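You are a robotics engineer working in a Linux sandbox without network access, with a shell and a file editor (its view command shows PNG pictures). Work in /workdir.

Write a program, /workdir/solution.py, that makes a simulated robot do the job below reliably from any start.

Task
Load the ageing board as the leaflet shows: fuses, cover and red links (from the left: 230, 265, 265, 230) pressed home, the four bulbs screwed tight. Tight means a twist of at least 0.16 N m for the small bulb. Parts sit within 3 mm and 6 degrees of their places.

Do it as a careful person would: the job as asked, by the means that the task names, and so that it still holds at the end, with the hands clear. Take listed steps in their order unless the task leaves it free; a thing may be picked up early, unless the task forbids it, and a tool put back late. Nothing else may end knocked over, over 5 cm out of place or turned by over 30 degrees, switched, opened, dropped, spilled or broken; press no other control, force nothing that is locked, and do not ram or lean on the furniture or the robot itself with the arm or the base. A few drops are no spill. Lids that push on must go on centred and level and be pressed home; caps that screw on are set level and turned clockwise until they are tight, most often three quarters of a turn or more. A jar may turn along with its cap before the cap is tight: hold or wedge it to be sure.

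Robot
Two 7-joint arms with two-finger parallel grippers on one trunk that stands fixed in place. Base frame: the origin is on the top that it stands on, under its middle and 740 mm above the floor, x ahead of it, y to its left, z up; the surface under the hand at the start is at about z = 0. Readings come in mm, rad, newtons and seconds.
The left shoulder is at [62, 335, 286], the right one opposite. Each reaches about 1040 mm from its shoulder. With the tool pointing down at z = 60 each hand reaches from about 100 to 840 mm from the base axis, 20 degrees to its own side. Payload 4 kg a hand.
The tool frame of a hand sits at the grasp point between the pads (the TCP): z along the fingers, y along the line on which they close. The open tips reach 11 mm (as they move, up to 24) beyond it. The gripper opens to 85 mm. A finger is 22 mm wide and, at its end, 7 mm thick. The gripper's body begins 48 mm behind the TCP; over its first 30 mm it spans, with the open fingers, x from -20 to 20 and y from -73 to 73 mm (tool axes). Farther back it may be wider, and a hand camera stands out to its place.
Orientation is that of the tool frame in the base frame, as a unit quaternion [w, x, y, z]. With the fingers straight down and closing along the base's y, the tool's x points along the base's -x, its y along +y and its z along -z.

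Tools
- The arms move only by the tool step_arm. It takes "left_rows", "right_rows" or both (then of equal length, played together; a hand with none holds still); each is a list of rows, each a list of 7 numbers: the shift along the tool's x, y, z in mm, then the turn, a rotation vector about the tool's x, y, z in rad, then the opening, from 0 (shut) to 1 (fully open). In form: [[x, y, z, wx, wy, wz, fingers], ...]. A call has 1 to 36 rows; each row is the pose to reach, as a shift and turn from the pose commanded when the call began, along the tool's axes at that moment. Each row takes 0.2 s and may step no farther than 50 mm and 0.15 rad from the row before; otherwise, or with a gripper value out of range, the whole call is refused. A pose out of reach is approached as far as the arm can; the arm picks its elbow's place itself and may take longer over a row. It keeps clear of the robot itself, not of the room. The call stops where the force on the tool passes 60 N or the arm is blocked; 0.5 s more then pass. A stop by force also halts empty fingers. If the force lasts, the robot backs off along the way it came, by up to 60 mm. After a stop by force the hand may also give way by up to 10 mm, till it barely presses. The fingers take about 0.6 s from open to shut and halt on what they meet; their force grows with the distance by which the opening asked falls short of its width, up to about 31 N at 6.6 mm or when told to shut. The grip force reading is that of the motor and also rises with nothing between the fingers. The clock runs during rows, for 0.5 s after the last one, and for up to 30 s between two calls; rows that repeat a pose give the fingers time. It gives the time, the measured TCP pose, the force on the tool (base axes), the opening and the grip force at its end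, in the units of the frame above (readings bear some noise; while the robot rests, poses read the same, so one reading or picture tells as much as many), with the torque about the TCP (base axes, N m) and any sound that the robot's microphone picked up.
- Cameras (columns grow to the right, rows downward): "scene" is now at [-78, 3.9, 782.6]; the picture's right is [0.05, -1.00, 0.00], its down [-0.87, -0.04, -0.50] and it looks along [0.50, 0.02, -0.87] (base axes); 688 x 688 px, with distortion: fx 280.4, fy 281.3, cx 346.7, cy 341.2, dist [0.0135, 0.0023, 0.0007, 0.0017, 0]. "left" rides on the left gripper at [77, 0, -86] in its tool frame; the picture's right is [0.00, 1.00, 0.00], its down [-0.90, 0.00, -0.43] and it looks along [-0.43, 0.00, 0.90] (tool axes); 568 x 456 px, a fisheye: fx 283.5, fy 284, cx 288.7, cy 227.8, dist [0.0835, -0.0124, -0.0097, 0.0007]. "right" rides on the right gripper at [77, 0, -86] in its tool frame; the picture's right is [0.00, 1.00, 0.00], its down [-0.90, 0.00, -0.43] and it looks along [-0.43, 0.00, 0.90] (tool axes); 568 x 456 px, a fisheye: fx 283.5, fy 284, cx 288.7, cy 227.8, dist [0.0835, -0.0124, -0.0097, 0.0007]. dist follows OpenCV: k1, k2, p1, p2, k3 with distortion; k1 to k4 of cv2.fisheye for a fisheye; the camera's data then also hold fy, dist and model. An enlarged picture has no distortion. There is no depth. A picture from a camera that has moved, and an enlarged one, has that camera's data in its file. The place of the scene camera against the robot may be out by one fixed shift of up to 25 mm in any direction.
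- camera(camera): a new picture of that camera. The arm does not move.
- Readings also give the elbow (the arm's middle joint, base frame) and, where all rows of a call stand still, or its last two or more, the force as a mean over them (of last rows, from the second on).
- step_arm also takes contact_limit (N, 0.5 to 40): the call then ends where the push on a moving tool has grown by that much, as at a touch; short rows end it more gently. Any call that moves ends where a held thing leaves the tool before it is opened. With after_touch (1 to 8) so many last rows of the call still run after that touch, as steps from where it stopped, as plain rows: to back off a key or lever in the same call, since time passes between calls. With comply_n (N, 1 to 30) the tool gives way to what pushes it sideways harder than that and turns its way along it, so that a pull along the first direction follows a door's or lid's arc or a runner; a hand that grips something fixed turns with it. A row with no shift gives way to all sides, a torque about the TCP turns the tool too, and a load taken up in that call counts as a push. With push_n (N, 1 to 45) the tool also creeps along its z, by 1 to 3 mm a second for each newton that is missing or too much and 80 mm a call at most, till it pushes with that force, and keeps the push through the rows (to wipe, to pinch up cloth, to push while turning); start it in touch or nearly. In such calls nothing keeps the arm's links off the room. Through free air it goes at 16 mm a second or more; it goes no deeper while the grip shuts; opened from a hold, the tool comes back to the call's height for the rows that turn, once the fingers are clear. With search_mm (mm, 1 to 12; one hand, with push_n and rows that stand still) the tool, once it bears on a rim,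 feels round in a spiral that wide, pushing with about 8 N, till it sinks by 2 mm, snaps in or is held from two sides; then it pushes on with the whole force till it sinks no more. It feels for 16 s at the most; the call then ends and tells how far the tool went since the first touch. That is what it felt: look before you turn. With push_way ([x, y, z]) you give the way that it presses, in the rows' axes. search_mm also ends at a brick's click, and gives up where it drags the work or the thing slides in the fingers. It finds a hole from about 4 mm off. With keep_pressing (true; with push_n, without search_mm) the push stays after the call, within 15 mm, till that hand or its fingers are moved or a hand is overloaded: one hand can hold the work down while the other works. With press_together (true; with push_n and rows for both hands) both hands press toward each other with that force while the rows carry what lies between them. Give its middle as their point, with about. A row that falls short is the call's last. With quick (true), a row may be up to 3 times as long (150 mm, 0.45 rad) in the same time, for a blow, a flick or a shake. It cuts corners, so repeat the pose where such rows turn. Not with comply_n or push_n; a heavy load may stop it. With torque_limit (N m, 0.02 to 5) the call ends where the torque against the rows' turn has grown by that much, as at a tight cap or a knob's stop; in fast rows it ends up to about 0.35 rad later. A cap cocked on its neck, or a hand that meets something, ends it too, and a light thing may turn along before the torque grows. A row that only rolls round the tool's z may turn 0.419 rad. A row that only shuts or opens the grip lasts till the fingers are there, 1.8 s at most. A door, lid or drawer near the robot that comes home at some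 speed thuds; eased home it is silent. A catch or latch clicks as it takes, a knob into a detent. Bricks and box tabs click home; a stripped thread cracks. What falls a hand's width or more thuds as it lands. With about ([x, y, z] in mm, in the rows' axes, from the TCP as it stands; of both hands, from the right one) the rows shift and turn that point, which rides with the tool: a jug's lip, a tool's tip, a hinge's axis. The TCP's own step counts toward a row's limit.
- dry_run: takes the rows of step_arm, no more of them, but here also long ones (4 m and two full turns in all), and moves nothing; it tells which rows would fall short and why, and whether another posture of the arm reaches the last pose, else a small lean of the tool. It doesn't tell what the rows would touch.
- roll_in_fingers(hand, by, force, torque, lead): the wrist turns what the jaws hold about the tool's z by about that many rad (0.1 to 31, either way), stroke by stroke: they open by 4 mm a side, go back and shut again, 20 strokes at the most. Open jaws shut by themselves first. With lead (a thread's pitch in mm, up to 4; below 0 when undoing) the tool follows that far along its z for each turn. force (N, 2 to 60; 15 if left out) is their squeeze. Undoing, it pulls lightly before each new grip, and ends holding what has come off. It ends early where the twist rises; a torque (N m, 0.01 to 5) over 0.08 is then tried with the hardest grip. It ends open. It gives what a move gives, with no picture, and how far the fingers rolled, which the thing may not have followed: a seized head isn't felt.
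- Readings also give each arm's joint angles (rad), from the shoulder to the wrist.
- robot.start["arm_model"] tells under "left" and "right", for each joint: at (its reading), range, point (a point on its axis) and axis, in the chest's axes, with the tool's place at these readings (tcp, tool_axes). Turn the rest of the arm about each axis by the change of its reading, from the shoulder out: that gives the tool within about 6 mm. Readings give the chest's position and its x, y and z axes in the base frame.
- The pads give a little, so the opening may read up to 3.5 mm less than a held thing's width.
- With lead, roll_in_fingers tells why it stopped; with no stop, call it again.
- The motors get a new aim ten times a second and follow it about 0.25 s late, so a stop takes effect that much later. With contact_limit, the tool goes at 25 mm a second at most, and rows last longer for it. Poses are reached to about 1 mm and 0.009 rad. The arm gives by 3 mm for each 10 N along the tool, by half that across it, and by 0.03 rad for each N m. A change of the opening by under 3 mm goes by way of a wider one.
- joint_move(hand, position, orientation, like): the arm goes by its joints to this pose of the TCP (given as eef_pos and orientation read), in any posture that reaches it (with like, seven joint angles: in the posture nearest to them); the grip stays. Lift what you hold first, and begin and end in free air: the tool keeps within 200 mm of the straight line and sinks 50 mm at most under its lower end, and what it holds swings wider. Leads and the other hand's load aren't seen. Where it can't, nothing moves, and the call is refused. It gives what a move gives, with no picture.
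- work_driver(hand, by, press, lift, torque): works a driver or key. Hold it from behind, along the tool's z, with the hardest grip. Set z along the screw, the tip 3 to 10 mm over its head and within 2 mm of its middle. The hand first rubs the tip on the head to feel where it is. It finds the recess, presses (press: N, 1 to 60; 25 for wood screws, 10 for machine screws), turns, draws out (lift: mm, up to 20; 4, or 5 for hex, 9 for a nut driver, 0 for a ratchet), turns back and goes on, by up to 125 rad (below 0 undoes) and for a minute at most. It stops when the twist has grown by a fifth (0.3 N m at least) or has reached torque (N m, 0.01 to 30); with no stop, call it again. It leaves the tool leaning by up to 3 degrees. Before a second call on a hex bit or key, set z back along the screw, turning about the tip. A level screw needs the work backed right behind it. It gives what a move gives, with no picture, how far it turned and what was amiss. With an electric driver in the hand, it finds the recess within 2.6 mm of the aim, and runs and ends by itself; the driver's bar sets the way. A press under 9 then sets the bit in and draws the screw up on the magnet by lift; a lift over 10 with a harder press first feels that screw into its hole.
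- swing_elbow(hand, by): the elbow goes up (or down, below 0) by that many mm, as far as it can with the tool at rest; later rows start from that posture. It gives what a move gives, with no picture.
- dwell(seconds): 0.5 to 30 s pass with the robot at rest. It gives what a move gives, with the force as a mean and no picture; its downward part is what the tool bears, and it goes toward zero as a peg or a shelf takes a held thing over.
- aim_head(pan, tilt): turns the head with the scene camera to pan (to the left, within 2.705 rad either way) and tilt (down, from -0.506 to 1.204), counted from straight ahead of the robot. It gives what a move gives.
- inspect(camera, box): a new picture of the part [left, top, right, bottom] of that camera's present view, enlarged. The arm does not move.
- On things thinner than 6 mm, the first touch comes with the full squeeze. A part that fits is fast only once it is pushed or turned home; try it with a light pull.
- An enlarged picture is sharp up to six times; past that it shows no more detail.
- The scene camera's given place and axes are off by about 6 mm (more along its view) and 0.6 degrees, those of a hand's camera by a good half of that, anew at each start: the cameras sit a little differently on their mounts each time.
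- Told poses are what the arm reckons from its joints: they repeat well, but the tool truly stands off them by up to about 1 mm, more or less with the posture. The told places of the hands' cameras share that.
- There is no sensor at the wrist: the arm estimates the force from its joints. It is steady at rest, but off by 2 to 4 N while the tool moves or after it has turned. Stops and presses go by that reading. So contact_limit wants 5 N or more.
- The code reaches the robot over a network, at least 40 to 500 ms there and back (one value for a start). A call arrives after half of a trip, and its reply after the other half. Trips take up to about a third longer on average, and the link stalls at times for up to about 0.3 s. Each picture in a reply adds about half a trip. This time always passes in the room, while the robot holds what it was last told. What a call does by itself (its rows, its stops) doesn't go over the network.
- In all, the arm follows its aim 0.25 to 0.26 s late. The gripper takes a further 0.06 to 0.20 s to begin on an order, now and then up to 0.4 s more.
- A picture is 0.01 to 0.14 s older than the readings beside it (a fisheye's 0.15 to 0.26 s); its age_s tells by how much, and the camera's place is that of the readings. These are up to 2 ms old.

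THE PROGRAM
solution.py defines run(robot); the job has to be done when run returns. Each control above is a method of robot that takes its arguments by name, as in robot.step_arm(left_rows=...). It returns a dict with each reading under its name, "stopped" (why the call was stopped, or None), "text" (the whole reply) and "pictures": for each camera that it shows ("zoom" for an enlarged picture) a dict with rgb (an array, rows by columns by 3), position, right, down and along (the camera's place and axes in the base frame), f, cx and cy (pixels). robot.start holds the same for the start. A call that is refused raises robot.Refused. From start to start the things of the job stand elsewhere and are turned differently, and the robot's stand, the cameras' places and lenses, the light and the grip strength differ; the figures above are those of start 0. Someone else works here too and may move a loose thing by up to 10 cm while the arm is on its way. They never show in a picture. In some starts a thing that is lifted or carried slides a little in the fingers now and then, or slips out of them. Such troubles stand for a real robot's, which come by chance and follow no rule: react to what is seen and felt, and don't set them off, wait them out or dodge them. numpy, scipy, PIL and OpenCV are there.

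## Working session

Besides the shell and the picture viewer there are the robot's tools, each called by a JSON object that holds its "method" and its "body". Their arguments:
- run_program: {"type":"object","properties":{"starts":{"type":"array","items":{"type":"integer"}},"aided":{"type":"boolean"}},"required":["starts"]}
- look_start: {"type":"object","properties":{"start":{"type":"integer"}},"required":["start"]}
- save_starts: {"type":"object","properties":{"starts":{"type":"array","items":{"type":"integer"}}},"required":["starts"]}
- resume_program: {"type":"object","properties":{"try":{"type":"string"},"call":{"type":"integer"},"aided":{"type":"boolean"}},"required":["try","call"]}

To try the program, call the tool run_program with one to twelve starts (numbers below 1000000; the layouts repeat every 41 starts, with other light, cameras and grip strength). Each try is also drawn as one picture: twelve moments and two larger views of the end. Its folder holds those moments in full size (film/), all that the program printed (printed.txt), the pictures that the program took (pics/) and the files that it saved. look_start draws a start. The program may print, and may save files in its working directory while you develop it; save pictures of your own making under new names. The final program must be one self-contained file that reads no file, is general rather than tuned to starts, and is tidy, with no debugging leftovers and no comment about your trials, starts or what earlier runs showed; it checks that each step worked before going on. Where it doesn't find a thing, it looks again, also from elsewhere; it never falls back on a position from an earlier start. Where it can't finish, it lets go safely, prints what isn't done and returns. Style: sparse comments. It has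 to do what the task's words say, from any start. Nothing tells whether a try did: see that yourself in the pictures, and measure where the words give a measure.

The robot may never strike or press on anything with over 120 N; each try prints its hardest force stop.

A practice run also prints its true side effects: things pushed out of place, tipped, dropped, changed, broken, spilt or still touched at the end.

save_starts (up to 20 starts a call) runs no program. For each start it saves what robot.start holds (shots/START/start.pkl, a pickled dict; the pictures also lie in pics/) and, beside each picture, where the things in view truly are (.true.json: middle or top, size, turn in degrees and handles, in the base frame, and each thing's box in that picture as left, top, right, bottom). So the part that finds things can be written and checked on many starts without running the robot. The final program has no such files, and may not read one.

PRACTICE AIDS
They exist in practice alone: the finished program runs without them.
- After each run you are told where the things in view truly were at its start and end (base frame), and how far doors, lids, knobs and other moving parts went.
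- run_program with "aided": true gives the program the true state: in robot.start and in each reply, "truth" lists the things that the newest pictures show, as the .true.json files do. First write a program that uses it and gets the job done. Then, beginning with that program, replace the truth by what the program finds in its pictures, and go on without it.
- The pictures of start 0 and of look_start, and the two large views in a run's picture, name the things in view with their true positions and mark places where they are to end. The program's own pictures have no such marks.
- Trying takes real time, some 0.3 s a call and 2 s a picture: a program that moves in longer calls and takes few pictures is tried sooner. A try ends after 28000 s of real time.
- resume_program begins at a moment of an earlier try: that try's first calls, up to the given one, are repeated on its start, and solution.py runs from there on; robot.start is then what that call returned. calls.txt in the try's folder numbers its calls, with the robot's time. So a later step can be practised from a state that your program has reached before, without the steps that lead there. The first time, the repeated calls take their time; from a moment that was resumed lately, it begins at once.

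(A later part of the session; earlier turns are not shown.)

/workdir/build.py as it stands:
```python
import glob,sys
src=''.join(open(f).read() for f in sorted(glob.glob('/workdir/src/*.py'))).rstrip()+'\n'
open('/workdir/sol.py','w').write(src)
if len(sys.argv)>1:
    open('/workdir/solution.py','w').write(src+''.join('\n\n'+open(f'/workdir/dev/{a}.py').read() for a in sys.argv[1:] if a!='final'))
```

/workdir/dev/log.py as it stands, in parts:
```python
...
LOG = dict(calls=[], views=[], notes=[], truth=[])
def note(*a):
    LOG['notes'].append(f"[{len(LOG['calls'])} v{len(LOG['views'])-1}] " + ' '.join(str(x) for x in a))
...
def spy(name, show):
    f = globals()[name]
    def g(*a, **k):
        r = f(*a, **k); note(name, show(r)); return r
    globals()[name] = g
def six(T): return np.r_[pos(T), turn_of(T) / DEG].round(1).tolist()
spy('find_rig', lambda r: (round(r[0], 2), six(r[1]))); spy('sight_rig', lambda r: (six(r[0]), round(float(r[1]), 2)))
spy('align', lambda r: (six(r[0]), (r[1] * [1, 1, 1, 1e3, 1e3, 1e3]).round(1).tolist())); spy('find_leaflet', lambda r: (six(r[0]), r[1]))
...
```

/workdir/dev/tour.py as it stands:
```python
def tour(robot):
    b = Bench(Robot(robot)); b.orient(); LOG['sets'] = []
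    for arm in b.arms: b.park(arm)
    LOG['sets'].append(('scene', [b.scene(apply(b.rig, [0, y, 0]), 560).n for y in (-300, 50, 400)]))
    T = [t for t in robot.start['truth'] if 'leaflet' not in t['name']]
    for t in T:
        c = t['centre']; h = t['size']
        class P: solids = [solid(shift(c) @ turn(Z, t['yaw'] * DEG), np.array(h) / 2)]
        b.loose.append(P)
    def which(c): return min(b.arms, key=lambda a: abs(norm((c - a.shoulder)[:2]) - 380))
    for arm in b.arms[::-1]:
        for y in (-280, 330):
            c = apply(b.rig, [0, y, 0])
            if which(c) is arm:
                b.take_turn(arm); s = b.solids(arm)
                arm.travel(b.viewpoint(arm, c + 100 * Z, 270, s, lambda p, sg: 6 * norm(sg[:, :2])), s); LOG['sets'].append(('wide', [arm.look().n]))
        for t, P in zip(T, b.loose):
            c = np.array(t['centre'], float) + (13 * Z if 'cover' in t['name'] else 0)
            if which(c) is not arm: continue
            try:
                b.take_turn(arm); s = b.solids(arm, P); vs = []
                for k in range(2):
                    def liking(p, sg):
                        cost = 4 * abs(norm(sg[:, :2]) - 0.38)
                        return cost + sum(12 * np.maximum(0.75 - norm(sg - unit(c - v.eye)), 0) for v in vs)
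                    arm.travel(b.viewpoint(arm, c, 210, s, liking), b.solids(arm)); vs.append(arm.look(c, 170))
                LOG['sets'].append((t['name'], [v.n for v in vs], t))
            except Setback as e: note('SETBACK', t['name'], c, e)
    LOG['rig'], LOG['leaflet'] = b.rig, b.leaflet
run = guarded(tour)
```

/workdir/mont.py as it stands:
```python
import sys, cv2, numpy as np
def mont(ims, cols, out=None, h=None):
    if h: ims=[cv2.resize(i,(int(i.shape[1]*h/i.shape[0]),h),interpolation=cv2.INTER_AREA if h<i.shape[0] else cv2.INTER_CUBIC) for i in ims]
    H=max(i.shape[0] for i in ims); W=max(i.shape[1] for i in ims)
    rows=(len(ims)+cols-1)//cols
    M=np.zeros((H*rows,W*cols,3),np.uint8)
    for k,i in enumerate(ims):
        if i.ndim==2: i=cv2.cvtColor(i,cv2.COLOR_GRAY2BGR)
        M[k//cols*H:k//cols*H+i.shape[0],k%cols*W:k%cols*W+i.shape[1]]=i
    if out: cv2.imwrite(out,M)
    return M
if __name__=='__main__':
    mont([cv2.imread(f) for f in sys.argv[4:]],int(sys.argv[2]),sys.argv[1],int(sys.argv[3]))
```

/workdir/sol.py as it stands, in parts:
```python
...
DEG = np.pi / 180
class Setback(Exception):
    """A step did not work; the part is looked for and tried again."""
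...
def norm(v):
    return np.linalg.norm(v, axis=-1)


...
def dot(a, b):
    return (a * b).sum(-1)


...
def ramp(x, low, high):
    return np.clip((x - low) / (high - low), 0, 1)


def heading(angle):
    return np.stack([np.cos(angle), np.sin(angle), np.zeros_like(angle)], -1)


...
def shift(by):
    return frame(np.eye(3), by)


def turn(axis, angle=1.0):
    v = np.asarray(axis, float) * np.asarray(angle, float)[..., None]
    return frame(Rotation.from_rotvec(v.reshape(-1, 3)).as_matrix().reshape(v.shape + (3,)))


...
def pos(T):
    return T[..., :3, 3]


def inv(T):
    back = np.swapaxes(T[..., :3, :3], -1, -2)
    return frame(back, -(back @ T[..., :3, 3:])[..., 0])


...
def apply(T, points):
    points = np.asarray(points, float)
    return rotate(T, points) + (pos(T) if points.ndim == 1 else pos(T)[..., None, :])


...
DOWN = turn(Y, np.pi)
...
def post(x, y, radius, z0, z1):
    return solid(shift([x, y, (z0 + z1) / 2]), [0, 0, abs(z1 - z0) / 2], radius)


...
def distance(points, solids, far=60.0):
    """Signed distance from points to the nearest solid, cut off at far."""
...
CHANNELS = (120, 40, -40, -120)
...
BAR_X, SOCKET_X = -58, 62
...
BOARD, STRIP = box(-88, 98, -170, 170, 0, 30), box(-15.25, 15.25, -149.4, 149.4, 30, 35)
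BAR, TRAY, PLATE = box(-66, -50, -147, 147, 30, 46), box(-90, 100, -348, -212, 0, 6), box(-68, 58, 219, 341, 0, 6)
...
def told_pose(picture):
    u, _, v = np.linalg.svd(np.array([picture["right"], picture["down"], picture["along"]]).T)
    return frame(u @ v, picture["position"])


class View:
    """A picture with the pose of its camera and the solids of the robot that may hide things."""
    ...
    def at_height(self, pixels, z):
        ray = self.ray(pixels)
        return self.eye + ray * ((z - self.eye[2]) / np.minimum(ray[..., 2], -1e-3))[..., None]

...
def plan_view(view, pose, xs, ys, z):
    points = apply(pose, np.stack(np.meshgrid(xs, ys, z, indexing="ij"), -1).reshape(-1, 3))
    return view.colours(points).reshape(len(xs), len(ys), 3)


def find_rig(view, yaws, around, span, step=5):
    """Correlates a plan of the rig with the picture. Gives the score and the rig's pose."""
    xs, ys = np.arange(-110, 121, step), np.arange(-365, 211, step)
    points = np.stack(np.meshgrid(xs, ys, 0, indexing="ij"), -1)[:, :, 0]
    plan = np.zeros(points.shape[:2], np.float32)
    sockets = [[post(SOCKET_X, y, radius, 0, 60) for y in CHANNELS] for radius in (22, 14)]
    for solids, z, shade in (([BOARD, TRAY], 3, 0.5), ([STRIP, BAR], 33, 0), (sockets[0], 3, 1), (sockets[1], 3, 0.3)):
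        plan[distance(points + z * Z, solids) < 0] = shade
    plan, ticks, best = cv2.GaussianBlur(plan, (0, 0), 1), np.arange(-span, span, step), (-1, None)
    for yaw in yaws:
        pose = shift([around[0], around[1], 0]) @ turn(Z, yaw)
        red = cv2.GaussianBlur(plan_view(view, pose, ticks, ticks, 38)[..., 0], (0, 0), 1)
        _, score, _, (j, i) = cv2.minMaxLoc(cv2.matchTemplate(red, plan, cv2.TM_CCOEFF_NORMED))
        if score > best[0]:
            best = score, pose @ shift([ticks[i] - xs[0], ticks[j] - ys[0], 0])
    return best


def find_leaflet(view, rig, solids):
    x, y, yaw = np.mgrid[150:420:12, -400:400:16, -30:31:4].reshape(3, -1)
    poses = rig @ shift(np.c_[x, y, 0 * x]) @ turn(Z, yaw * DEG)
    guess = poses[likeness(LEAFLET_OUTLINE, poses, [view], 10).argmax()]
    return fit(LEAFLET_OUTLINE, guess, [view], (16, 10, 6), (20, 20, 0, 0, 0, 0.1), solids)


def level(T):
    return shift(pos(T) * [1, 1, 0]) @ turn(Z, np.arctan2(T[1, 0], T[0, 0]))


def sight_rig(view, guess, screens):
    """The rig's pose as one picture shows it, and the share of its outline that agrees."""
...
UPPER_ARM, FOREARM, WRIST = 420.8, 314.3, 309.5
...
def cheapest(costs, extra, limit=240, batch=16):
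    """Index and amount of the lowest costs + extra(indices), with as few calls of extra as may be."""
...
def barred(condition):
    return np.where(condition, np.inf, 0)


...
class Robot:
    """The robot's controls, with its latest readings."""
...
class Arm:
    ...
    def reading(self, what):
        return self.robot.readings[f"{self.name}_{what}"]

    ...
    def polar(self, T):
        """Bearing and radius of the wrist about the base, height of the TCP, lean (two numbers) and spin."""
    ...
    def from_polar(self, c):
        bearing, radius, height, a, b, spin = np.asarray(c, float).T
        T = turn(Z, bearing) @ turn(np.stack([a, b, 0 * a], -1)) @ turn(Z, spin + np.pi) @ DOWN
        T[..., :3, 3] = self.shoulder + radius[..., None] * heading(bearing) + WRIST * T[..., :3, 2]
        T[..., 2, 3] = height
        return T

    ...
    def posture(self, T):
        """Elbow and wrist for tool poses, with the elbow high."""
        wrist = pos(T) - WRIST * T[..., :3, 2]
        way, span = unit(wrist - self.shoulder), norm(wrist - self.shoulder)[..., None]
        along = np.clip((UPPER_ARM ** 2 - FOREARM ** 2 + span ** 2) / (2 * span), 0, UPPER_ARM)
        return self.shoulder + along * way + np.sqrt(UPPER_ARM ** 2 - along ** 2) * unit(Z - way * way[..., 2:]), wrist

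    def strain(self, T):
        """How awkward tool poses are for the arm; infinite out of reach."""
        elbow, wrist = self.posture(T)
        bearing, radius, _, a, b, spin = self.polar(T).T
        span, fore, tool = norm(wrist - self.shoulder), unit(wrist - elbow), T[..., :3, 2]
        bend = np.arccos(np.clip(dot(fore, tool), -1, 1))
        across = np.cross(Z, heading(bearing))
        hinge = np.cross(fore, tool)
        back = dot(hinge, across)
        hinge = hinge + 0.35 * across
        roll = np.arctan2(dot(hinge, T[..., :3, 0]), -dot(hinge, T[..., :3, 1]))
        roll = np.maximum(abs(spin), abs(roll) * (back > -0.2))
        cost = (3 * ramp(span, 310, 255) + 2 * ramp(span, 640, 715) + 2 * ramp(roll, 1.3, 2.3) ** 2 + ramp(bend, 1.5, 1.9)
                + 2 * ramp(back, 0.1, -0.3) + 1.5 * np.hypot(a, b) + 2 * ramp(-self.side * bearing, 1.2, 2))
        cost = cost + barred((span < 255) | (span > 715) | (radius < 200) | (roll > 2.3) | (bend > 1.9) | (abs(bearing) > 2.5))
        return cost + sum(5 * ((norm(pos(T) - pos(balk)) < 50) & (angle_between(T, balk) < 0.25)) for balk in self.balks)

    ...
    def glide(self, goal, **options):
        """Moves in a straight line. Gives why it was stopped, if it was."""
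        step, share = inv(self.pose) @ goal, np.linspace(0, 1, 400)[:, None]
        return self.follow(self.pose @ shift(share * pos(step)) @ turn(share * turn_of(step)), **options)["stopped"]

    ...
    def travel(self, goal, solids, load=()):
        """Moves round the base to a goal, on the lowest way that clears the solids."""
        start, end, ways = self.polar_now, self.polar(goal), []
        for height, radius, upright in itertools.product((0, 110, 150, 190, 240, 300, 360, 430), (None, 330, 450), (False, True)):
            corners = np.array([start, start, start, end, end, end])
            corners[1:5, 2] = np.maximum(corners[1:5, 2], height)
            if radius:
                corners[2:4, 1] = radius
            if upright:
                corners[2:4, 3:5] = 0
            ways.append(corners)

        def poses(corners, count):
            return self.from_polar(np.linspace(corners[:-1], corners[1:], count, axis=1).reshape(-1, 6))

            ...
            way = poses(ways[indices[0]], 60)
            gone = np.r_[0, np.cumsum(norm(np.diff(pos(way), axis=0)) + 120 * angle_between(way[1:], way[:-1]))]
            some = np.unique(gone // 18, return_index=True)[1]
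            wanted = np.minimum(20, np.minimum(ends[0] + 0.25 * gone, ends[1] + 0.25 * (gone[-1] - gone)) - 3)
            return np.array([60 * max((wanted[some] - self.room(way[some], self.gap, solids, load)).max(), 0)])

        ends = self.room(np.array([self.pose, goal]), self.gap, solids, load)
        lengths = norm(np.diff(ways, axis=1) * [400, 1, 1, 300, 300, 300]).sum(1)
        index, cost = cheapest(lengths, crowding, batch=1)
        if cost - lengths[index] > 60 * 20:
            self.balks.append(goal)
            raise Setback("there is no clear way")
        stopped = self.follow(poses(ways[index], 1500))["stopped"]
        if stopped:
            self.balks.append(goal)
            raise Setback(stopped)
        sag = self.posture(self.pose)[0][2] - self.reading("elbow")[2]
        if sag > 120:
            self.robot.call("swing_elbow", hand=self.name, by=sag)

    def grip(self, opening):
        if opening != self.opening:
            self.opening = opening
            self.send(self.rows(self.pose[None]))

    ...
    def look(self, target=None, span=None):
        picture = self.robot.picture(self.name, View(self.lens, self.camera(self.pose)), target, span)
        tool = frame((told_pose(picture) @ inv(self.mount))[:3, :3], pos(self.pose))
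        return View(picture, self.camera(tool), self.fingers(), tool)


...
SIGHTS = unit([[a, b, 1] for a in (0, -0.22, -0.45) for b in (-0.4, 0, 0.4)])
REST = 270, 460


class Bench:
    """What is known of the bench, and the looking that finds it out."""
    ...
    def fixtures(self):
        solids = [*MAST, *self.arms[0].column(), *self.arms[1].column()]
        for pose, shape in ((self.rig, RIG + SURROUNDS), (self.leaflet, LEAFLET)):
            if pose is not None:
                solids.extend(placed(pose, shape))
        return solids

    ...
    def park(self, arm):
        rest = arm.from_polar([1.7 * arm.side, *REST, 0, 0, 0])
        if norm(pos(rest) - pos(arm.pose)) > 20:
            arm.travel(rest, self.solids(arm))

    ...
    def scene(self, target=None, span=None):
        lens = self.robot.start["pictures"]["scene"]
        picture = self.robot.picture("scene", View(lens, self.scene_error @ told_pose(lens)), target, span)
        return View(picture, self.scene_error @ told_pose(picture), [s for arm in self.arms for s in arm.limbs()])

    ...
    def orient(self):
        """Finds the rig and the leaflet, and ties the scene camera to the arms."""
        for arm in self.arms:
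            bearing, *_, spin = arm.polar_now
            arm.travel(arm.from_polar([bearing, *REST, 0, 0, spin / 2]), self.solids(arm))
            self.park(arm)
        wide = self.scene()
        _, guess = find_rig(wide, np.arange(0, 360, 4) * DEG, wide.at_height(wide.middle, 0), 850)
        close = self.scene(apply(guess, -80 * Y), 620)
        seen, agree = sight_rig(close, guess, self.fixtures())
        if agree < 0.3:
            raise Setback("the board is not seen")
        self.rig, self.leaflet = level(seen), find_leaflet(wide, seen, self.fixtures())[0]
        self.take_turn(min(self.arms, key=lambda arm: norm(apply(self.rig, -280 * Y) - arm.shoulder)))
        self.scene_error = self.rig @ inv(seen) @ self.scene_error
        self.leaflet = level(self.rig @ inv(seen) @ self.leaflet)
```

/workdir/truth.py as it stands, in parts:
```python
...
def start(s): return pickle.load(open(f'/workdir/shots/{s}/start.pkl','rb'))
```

```bash
cd /workdir && cat > show.py <<'E'
import sys,pickle,glob,cv2,numpy as np
from mont import mont
np.set_printoptions(suppress=True,precision=2,linewidth=220)
def load(run,start='*'): return pickle.load(open(sorted(glob.glob(f'/workdir/runs/{int(run):03d}_start{start}'))[0]+'/out.pkl','rb'))
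def view(L,n):
    import sol
    d=L['views'][n]; v=sol.View(dict(d['picture'],rgb=cv2.imdecode(d['jpg'],1)),d['pose'],d['screens'],d['tool']); v.n=n; return v
def image(L,n,label=None):
    im=cv2.imdecode(L['views'][n]['jpg'],1)[:,:,::-1].copy(); cv2.putText(im,label or str(n),(5,24),0,.8,(0,255,255),2); return im
def calls(L,a=0,b=9999):
    for i,c in list(enumerate(L['calls'],1))[max(a-1,0):b]:
        r=c['r']; k=c['args']
        if 'time_s' not in r: print(i,c['name'],k); continue
        h='left' if 'left_rows' in k or k.get('hand')=='left' else 'right'
        ex={a:b for a,b in r.items() if not a.startswith(('left_','right_','chest','head ','left joints','right joints')) and a not in('truth','time_s') and b}
        print(i,h[0],r['time_s'],k.get(h+'_rows',[c['name']])[0],{a:b for a,b in k.items() if 'rows' not in a and a not in('hand','push_way')} or '',r[h+'_eef_pos'],'q',np.round(r[h+'_joint angles'],1).tolist(),'ez',round(r[h+'_elbow'][2]),'F',np.round(r[h+'_contact_force']).astype(int).tolist(),'g',r[h+'_finger_gap'],str(ex or '')[:230])
if __name__=='__main__':
    L=load(*sys.argv[1].split(':'))
    if sys.argv[2]=='c': calls(L,*map(int,sys.argv[3:]))
    else: mont([image(L,int(n)) for n in sys.argv[4:]],int(sys.argv[2]),'/workdir/v/a.png',int(sys.argv[3]))
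E
python3 show.py 9:12 c; python3 -c "
from show import *
A=load(9,14);B=load(9,2)
print(B['sets'][:3])
mont([image(A,0)]+[image(B,n) for n in (5,6,7,8,24)],3,'v/a.png',560)
for L in (B,load(9,20)):
  print([round(min(c['r']['left_elbow'][2],c['r']['right_elbow'][2])) for c in L['calls'] if 'time_s' in c['r']])
"
```

```text
1 l 2.8 11  [257.4, 146.4, 459.9] q [0.9, -0.1, 0.1, 1.5, 0.0, 1.8, 1.2] ez 705 F [1, 2, -1] g 85.2 
2 l 7.7 21  [206.0, 556.5, 460.3] q [0.1, -0.2, 0.8, 1.5, 0.1, 1.8, 0.1] ez 700 F [1, 2, 0] g 85.2 
3 l 10.1 9  [25.0, 597.8, 461.0] q [-0.3, -0.3, 1.0, 1.5, 0.2, 1.8, -0.4] ez 690 F [1, 2, -1] g 85.2 
4 r 13.2 13  [311.4, -427.5, 459.8] q [0.3, -0.1, 0.6, 1.5, 0.1, 1.8, -1.5] ez 703 F [2, 2, 0] g 85.2 
5 r 16.0 11  [25.5, -597.9, 460.5] q [0.1, -0.5, 1.0, 1.5, 0.4, 1.9, -0.7] ez 658 F [0, -1, 1] g 85.2 
6 camera {'camera': 'scene'}
7 inspect {'camera': 'scene', 'box': [293, 261, 487, 455]}
8 r 27.9 21  [390.1, -317.8, 295.7] q [2.0, -0.5, 1.4, 1.8, 0.5, 1.4, 0.3] ez 657 F [1, 0, 2] g 85.2 
9 r 30.7 12  [276.6, -41.0, 211.3] q [3.1, -0.7, 1.6, 2.0, 0.7, 1.2, 0.6] ez 618 F [0, 1, 0] g 85.2 {'right hand out of reach, approached as far as the arm can': 'row 11 (row 11: joint 1 at its end (1 is at the shoulder); short by 11.0 mm and 0.052 rad)'}
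[('scene', [5, 6, 7]), ('wide', [8]), ('cartridge fuse', [9, 10], {'name': 'cartridge fuse', 'centre': [288.0, -156.0, 10.0], 'size': [38.0, 10.0, 10.0], 'yaw': 5.0, 'tilt': 43, 'foot_top_z': [-2.0, 21.0]})]
[646, 646, 646, 703, 704, 704, 704, 661, 685, 621, 704, 697, 696, 691, 683, 689, 694, 679, 649, 678, 686, 693, 644, 649, 611, 703, 703, 703, 679, 637, 653, 697, 634, 619, 670, 644, 628, 608, 692, 686, 674, 692, 693, 697, 691, 653]
[682, 682, 682, 704, 705, 704, 705, 698, 664, 698, 692, 697, 664, 676, 690, 636, 678, 681, 674, 632, 689, 682, 694, 688, 681, 677, 577, 570, 548, 692, 705, 705, 693, 660, 696, 698, 670, 644, 598, 702, 697, 700, 700, 688, 697, 684, 695]
```

View /workdir/v/a.png

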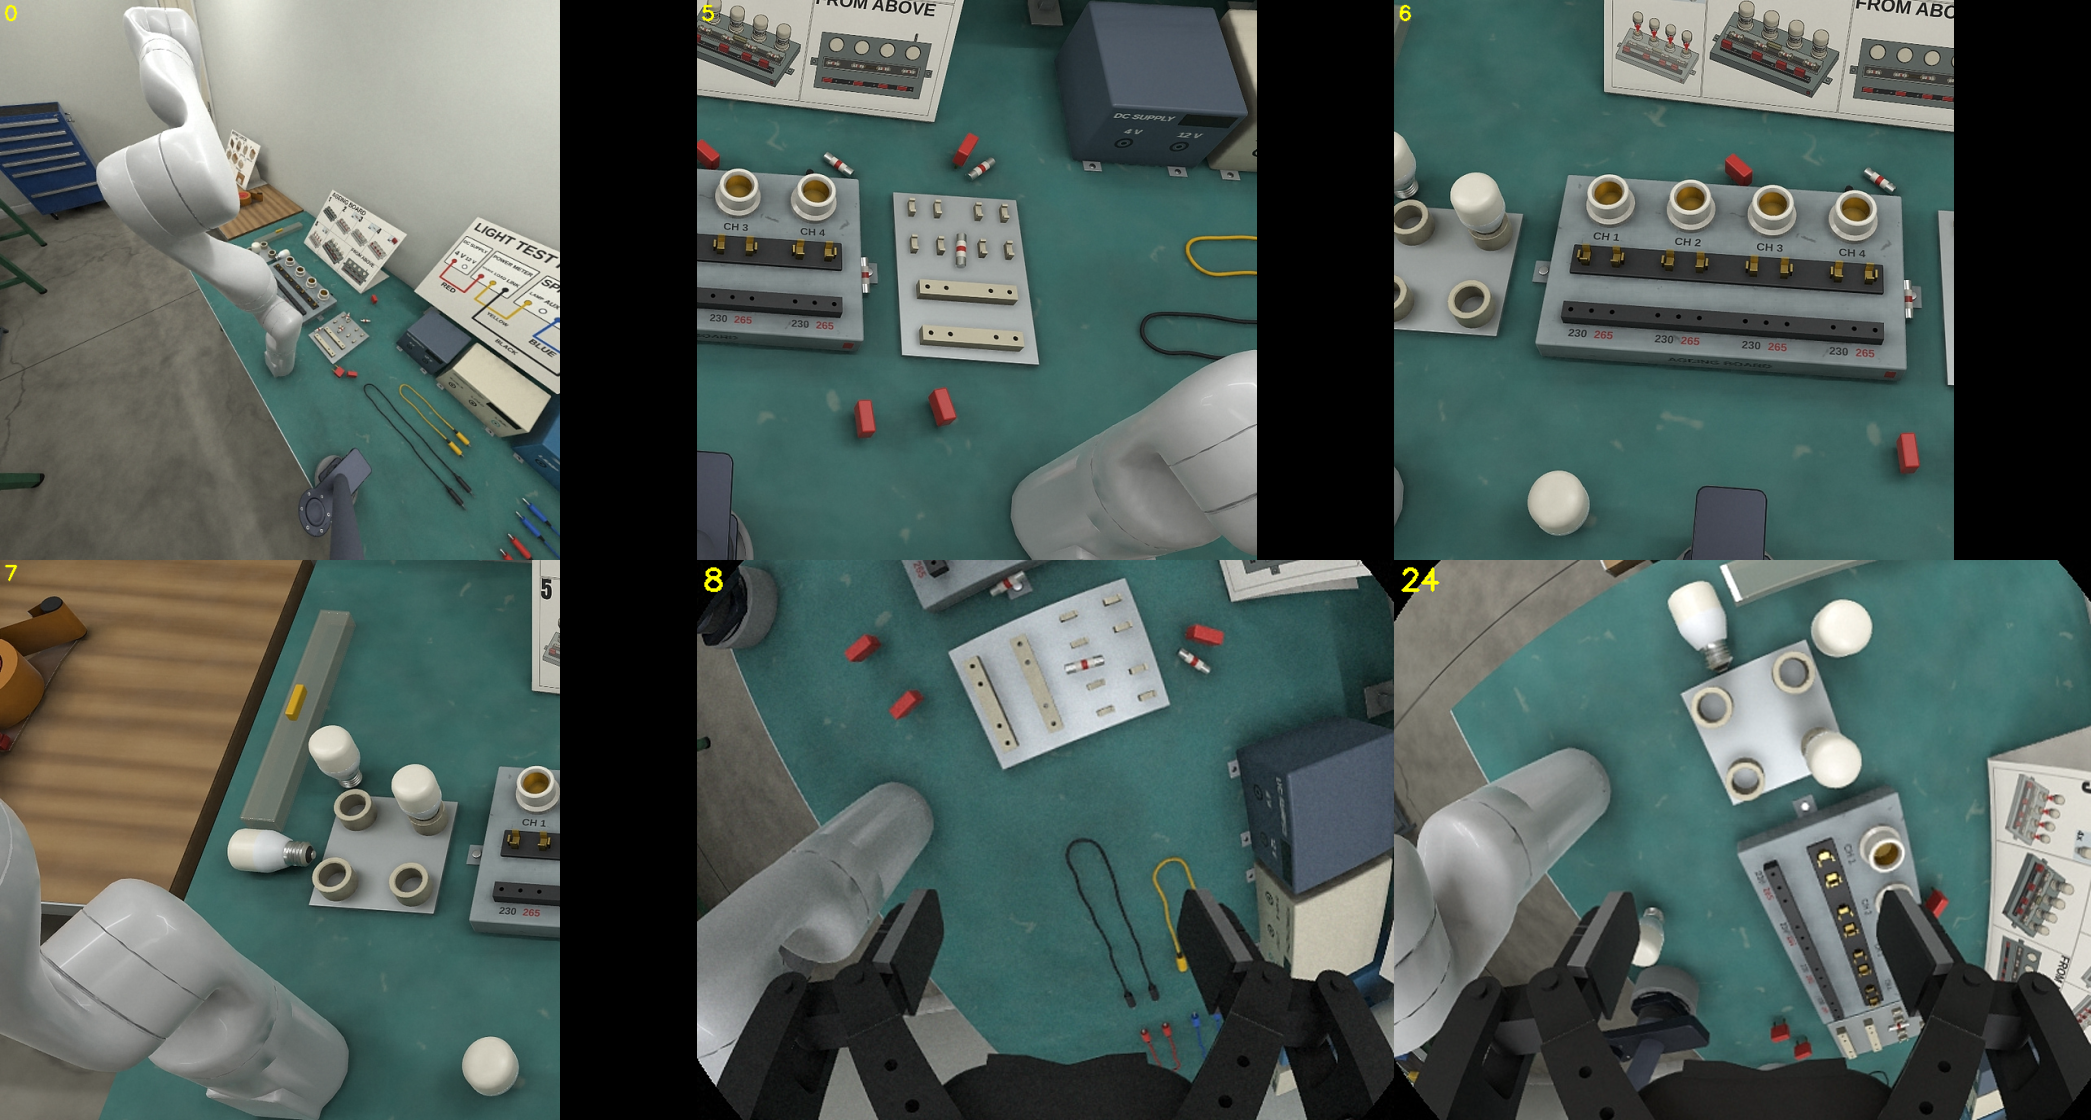

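```bash
cd /workdir && cat > dev/t3.py <<'E'
import sys; sys.path[:0]=['/workdir']
from show import *; from sol import *; from truth import start
L=load(*sys.argv[1].split(':'))
class R: start=dict(L['start'],pictures=start(2)['pictures'])
r=Robot(R); b=Bench(r)
for i,c in enumerate(L['calls'],1):
    r.readings.update(c['r'])
    for a in b.arms:
        if a.name+'_rows' in c['args'] and c['args'][a.name+'_rows'][0]>6 and int(sys.argv[2])<=i<=int(sys.argv[3]):
            e,w=a.posture(a.pose); p=a.polar_now
            print(i,a.name[0],p.round(1).tolist(),np.round(a.reading('joint angles'),1).tolist(),'q2*',round(np.arcsin(dot(e-a.shoulder,heading(p[0]))/420.8),2),'side',round(dot(a.reading('elbow')-e,np.cross(Z,heading(p[0])))))
E
python3 dev/t3.py 9:20 0 99; python3 -c "
from show import *
print(load(9,2)['start']['arm_model']['right']['axis'][0],load(9,12)['start']['arm_model']['right']['axis'][0])"
```

```text
1 l [-0.2, 270.1, 460.2, -0.0, -0.0, -1.5] [-0.5, -0.1, -0.6, 1.4, -0.1, 1.8, 1.6] q2* -0.09 side -21
2 l [1.3, 270.9, 460.6, 0.0, 0.0, -0.3] [-1.2, -0.1, 0.2, 1.5, 0.0, 1.8, 0.3] q2* -0.09 side 12
4 r [0.4, 269.4, 459.9, -0.0, -0.0, 1.3] [-0.2, -0.1, -0.6, 1.4, -0.0, 1.8, 1.4] q2* -0.09 side 22
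5 r [-1.2, 269.2, 459.6, 0.0, -0.0, 0.3] [-0.9, -0.1, 0.2, 1.5, 0.0, 1.8, 0.3] q2* -0.09 side -16
6 r [-1.7, 270.7, 461.0, -0.0, 0.0, -0.0] [-1.2, -0.1, 0.4, 1.5, 0.0, 1.8, -0.1] q2* -0.09 side -23
9 r [-0.0, 282.9, 290.4, -0.0, -0.0, 0.9] [-0.4, -0.0, -0.4, 1.9, -0.0, 1.2, 0.9] q2* -0.03 side -1
10 r [1.0, 289.9, 192.1, 0.0, 0.0, 1.4] [0.2, 0.2, -0.9, 2.1, 0.2, 0.9, 1.2] q2* 0.12 side -66
12 r [1.1, 425.3, 186.7, -0.0, -0.0, 0.1] [0.7, 0.5, -0.5, 1.7, 0.3, 1.0, -0.2] q2* 0.4 side -72
14 r [1.0, 314.0, 174.3, 0.0, -0.0, -1.4] [0.9, 0.2, -0.2, 2.1, 0.0, 0.8, -1.5] q2* 0.2 side -18
16 r [-1.7, 267.0, 463.0, 0.0, -0.0, 0.0] [-0.4, -0.3, 1.0, 1.5, 0.2, 1.8, -0.3] q2* -0.09 side -109
20 r [0.5, 208.5, 284.2, 0.0, -0.0, -2.1] [0.1, -0.2, -0.3, 2.1, -0.1, 1.2, -1.9] q2* -0.21 side 31
22 r [0.7, 362.8, 114.8, -0.0, 0.0, -1.1] [0.4, 0.5, -0.5, 2.1, 0.3, 0.7, -1.4] q2* 0.41 side -68
26 r [-0.2, 278.0, 124.1, -0.1, 0.3, -1.0] [-0.4, 0.3, -0.2, 2.3, 0.2, 0.8, -1.1] q2* 0.27 side -27
28 r [0.5, 317.1, 78.7, -0.1, 0.5, -0.9] [0.2, 0.6, -0.4, 2.3, 0.4, 0.9, -1.4] q2* 0.55 side -76
32 r [0.1, 317.6, 111.2, 0.0, -0.0, -1.6] [-0.1, 0.4, -0.2, 2.2, 0.1, 0.6, -1.8] q2* 0.35 side -28
36 r [0.2, 428.2, 110.7, 0.0, 0.0, -0.2] [-0.2, 0.6, -0.6, 1.8, 0.4, 0.8, -0.6] q2* 0.53 side -99
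38 r [0.4, 272.3, 131.5, -0.1, 0.2, -0.8] [-0.0, 0.3, -0.6, 2.3, 0.3, 0.9, -1.1] q2* 0.24 side -61
40 r [-0.3, 292.6, 143.8, 0.2, 0.5, -1.2] [-0.6, 0.3, -0.3, 2.3, -0.2, 1.0, -1.2] q2* 0.33 side -39
42 r [-0.1, 278.6, 128.2, 0.0, -0.0, -1.1] [-0.3, 0.3, -0.3, 2.3, 0.1, 0.6, -1.2] q2* 0.24 side -32
44 r [-0.6, 298.6, 127.4, 0.0, 0.3, -1.3] [-0.7, 0.3, -0.1, 2.3, -0.0, 0.8, -1.3] q2* 0.3 side -14
46 r [0.9, 276.4, 127.0, 0.0, 0.0, -0.2] [0.2, 0.4, -0.9, 2.3, 0.4, 0.7, -0.7] q2* 0.24 side -99
49 r [1.3, 418.4, 114.1, 0.0, -0.0, 1.1] [0.6, 0.8, -1.1, 1.9, 0.9, 1.0, 0.3] q2* 0.51 side -199
53 r [1.6, 457.3, 147.8, -0.0, 0.0, 1.6] [0.9, 0.9, -1.3, 1.7, 0.9, 1.3, 0.8] q2* 0.52 side -217
55 r [-0.3, 352.6, 319.6, 0.0, 0.0, 0.7] [-1.2, 0.3, -1.2, 1.7, 0.3, 1.4, 0.4] q2* 0.11 side -93
56 r [-1.7, 270.8, 461.2, -0.0, 0.0, -0.0] [-2.2, -0.1, -0.4, 1.4, -0.0, 1.8, 0.1] q2* -0.09 side 12
57 l [-0.0, 288.8, 284.3, 0.0, 0.0, -0.9] [-0.5, 0.0, -0.5, 1.9, 0.0, 1.2, 0.9] q2* -0.01 side 5
58 l [-0.9, 295.6, 190.8, 0.0, -0.0, -1.4] [0.1, 0.3, -1.0, 2.1, 0.3, 0.9, 1.1] q2* 0.13 side 87
60 l [-1.1, 429.1, 186.8, -0.0, 0.0, -0.1] [0.7, 0.5, -0.6, 1.7, 0.3, 1.0, -0.2] q2* 0.41 side 82
62 l [-1.0, 321.8, 172.7, -0.0, 0.0, 1.4] [0.8, 0.2, -0.2, 2.1, 0.1, 0.8, -1.5] q2* 0.22 side 25
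64 l [-0.5, 210.8, 282.8, -0.0, -0.0, 2.1] [0.5, -0.2, 0.0, 2.1, -0.0, 1.2, -2.1] q2* -0.2 side 6
66 l [-1.3, 383.9, 151.7, -0.0, 0.0, 0.3] [1.0, 0.4, -0.5, 1.9, 0.3, 0.8, -0.5] q2* 0.38 side 67
71 l [-0.1, 258.4, 164.4, 0.2, 0.2, -1.1] [-0.4, 0.2, -0.5, 2.3, 0.3, 0.9, 0.9] q2* 0.13 side 32
73 l [-0.9, 257.4, 191.0, 0.3, 0.4, -1.1] [0.1, 0.2, -0.8, 2.3, 0.5, 1.2, 0.7] q2* 0.14 side 67
75 l [0.2, 272.9, 156.6, -0.0, 0.0, -1.4] [-0.7, 0.2, -0.5, 2.2, 0.1, 0.7, 1.3] q2* 0.15 side 36
77 l [-0.5, 264.4, 170.7, 0.2, 0.1, -1.5] [-0.1, 0.2, -0.7, 2.3, 0.4, 0.9, 1.1] q2* 0.13 side 50
81 l [-0.2, 278.4, 151.3, 0.0, -0.0, -0.9] [-0.3, 0.2, -0.6, 2.2, 0.2, 0.7, 0.7] q2* 0.18 side 50
83 l [0.3, 330.0, 137.8, -0.0, 0.0, -1.1] [-0.6, 0.3, -0.4, 2.1, 0.2, 0.7, 0.9] q2* 0.31 side 46
85 l [0.7, 295.6, 141.4, 0.0, -0.0, -0.7] [-0.8, 0.2, -0.1, 2.2, 0.1, 0.7, 0.6] q2* 0.23 side 17
[0.0, 0.0, 1.0] [0.0, 0.0, 1.0]
```

```bash
cd /workdir && python3 - <<'E'
p='/workdir/src/f_arm.py'; s=open(p).read()
s=s.replace('''        cost = (3 * ramp(span, 310, 255) + 2 * ramp(span, 640, 715) + 2 * ramp(roll, 1.3, 2.3) ** 2 + ramp(bend, 1.5, 1.9)
                + 2 * ramp(back, 0.1, -0.3) + 1.5 * np.hypot(a, b) + 2 * ramp(-self.side * bearing, 1.2, 2))
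        cost = cost + barred((span < 255) | (span > 715) | (radius < 200) | (roll > 2.3) | (bend > 1.9) | (abs(bearing) > 2.5))
''','''        forward = dot(elbow - self.shoulder, heading(bearing)) / UPPER_ARM
        cost = (3 * ramp(span, 310, 255) + 2 * ramp(span, 640, 715) + 2 * ramp(roll, 1.2, 2.3) ** 2 + ramp(bend, 1.5, 1.9)
                + 2 * ramp(back, 0.1, -0.3) + 1.5 * np.hypot(a, b) + 2 * ramp(-self.side * bearing, 1.2, 2) + 3 * ramp(forward, 0.3, 0.03))
        cost = cost + barred((span < 255) | (span > 715) | (forward < 0.03) | (roll > 2.3) | (bend > 1.9) | (abs(bearing) > 2.5))
''').replace("bearing, radius, _, a, b, spin = self.polar(T).T","bearing, _, _, a, b, spin = self.polar(T).T")
s=s.replace('''        for height, radius, upright in itertools.product((0, 110, 150, 190, 240, 300, 360, 430), (None, 330, 450), (False, True)):
            corners = np.array([start, start, start, end, end, end])
            corners[1:5, 2] = np.maximum(corners[1:5, 2], height)
''','''        heights = 0, 110, 150, 190, 240, 300, 360, 420, 480
        for height, step, radius, upright in itertools.product(heights, (150, 500), (None, 340, 450), (False, True)):
            corners = np.array([start, start, start, end, end, end])
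            corners[1:5, 2] = np.maximum(corners[1:5, 2], np.minimum(height, [step, height, height, step]))
''')
s=s.replace('''.sum(1)
        index, cost = cheapest(lengths''','''.sum(1)
        lengths += 60 * np.minimum(self.strain(self.from_polar(np.vstack(ways))), 12).reshape(-1, 6).sum(1)
        index, cost = cheapest(lengths''')
s=s.replace("if sag > 120:","if sag > 50:")
open(p,'w').write(s)

p='/workdir/src/d_fit.py'; s=open(p).read()
a=s.index("def find_rig"); b=s.index("def find_leaflet")
s=s[:a]+'''def rig_guesses(view, step=5):
    """Poses at which a plan of the rig correlates with the picture, the likeliest first."""
    xs, ys, ticks = np.arange(-110, 121, step), np.arange(-365, 211, step), np.arange(-850, 850, step)
    points = np.stack(np.meshgrid(xs, ys, 38, indexing="ij"), -1)[:, :, 0]
    rims, bores = ([post(SOCKET_X, y, radius, 0, 61) for y in CHANNELS] for radius in (21, 13))
    layers = ([TRAY], 5, 0.5), ([BOARD], 29, 0.5), ([STRIP], 34, 0), ([BAR], 34, 0), ([BAR], 45, 0), (rims, 38, 1), (rims, 60, 1), (bores, 60, 0.3)
    around, guesses = view.at_height(view.middle, 0), []
    for yaw in np.arange(-180, 180, 4) * DEG:
        pose, plan = shift(around) @ turn(Z, yaw), np.zeros(points.shape[:2], np.float32)
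        eye = apply(inv(pose), view.eye)
        for solids, z, shade in layers:
            plan[distance(points + (z - 38) * eye / eye[2], solids, 1) < 0] = shade
        red = plan_view(view, pose, ticks, ticks, 38)[..., 0]
        _, score, _, (j, i) = cv2.minMaxLoc(cv2.matchTemplate(*(cv2.GaussianBlur(a, (0, 0), 1) for a in (red, plan)), cv2.TM_CCOEFF_NORMED))
        guesses.append((score + 0.1 * np.cos(yaw), pose @ shift([ticks[i] - xs[0], ticks[j] - ys[0], 0])))
    return [pose for _, pose in sorted(guesses, key=lambda guess: -guess[0])]


'''+s[b:]
open(p,'w').write(s)

p='/workdir/src/g_bench.py'; s=open(p).read()
s=s.replace("REST = 270, 460\n","").replace("[1.7 * arm.side, *REST, 0, 0, 0]","[2.1 * arm.side, 450, 370, 0, 0, 0]")
a=s.index("        for arm in self.arms:\n            bearing"); b=s.index("        self.rig, self.leaflet = level(seen)")
s=s[:a]+'''        self.arms[0].glide(shift((370 - pos(self.arms[0].pose)[2]) * Z) @ self.arms[0].pose)
        self.park(self.arms[0])
        wide = self.scene()
        for guess in rig_guesses(wide)[:8]:
            seen, agree = sight_rig(self.scene(apply(guess, -80 * Y), 620), guess, self.fixtures())
            if agree > 0.55:
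                break
        else:
            raise Setback("the board is not seen")
'''+s[b:]
open(p,'w').write(s)
p='/workdir/dev/log.py'; s=open(p).read()
s=s.replace("spy('find_rig', lambda r: (round(r[0], 2), six(r[1]))); ","")
open(p,'w').write(s)
p='/workdir/dev/tour.py'; s=open(p).read()
s=s.replace("    LOG['rig'], LOG","""    if abs(b.rig[1, 3] + 80) < 12 and b.rig[0, 3] < 270:
        l, r = b.arms; b.park(r)
        l.travel(shift([350, 60, 330]) @ turn(Z, -90 * DEG) @ DOWN, b.solids(l)); l.grip(20)
        r.travel(shift([350, -140, 330]) @ turn(X, 80 * DEG) @ turn(Z, -90 * DEG) @ DOWN, b.solids(r)); note('hand', r.look().n, six(l.pose)); LOG['hand'] = [l.pose]
        l.glide(shift([350, 60, 330]) @ turn(Z, 179 * DEG) @ DOWN); r.look(); LOG['hand'].append(l.pose)
    LOG['rig'], LOG""")
s=s.replace("    T = [t for","    LOG['rig'], LOG['leaflet'] = b.rig, b.leaflet\n    T = [t for").replace("l.travel(shift([350, 60, 330]) @ turn(Z, -90 * DEG)","l.travel(shift([350, 60, 330]) @ turn(Z, 90 * DEG)")
open(p,'w').write(s)
E
python3 build.py log tour; cat > dev/t1.py <<'E'
import sys,time; sys.path[:0]=['/workdir']
from sol import *; from truth import *; from show import *
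for s in (6,14,33,36,37,38,20):
    p=start(s)['pictures']['scene']; v=View(p,told_pose(p)); t=time.time()
    print(s,[pos(g)[:2].round().tolist() for g in rig_guesses(v)[:4]],round(time.time()-t,1),start(s)['right_eef_pos'])
print([pos(g)[:2].round().tolist() for g in rig_guesses(view(load(9,14),0))[:4]])
E
python3 dev/t1.py
```

```text
6 [[246.0, 518.0], [249.0, 519.0], [-208.0, 932.0], [621.0, 138.0]] 2.3 [375.7, 9.4, 288.6]
14 [[301.0, 586.0], [297.0, 581.0], [815.0, 1090.0], [726.0, 182.0]] 2.2 [376.3, 14.5, 342.3]
33 [[314.0, 478.0], [317.0, 475.0], [337.0, 768.0], [311.0, 475.0]] 2.7 [371.3, 60.7, 297.9]
36 [[299.0, 491.0], [295.0, 491.0], [303.0, 492.0], [293.0, 486.0]] 3.0 [373.7, 45.4, 346.4]
37 [[309.0, 366.0], [305.0, 364.0], [314.0, 367.0], [307.0, 363.0]] 2.6 [373.3, 45.6, 238.2]
38 [[302.0, 394.0], [307.0, 392.0], [304.0, 391.0], [300.0, 783.0]] 2.7 [370.5, 64.6, 285.6]
20 [[236.0, -26.0], [235.0, -24.0], [-304.0, -251.0], [-300.0, -243.0]] 3.0 [434.4, -150.3, 302.2]
[[378.0, 1172.0], [375.0, 1169.0], [373.0, 1163.0], [377.0, 1157.0]]
```

```bash
cd /workdir && python3 - <<'E'
p='/workdir/src/d_fit.py'; s=open(p).read()
a=s.index("        _, score, _, (j, i) = cv2.minMaxLoc(cv2.matchTemplate(*"); b=s.index("def find_leaflet")
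s=s[:a]+'''        scores = cv2.matchTemplate(cv2.GaussianBlur(red, (0, 0), 1), cv2.GaussianBlur(plan, (0, 0), 1), cv2.TM_CCOEFF_NORMED)
        for _ in range(3):
            _, score, _, (j, i) = cv2.minMaxLoc(scores)
            cv2.circle(scores, (j, i), 10, -1, -1)
            offset = np.array([ticks[i] - xs[0], ticks[j] - ys[0], 0])
            guesses.append((score + 0.1 * np.cos(yaw) - norm(offset) / 5000, pose @ shift(offset)))
    poses = [pose for _, pose in sorted(guesses, key=lambda guess: -guess[0])]
    return [pose for k, pose in enumerate(poses[:60]) if all(norm(pos(pose) - pos(other)) > 25 for other in poses[:k])]


'''+s[b:]
open(p,'w').write(s)
E
python3 build.py log tour; python3 dev/t1.py
```

```text
6 [[246.0, 518.0], [110.0, 465.0], [-199.0, 828.0], [121.0, 434.0]] 2.3 [375.7, 9.4, 288.6]
14 [[301.0, 586.0], [244.0, 796.0], [-139.0, 896.0], [349.0, 749.0]] 2.4 [376.3, 14.5, 342.3]
33 [[314.0, 478.0], [337.0, 768.0], [172.0, 456.0], [146.0, 432.0]] 2.5 [371.3, 60.7, 297.9]
36 [[299.0, 491.0], [136.0, 447.0], [-146.0, 811.0], [-160.0, 910.0]] 2.4 [373.7, 45.4, 346.4]
37 [[309.0, 366.0], [315.0, 450.0], [138.0, 355.0], [-391.0, 880.0]] 2.5 [373.3, 45.6, 238.2]
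38 [[302.0, 394.0], [300.0, 783.0], [-268.0, 314.0], [-148.0, 759.0]] 2.6 [370.5, 64.6, 285.6]
20 [[236.0, -26.0], [-304.0, -261.0], [-308.0, -298.0], [-288.0, -194.0]] 2.4 [434.4, -150.3, 302.2]
[[162.0, 793.0], [306.0, 581.0], [378.0, 1172.0], [-150.0, 890.0]]
```

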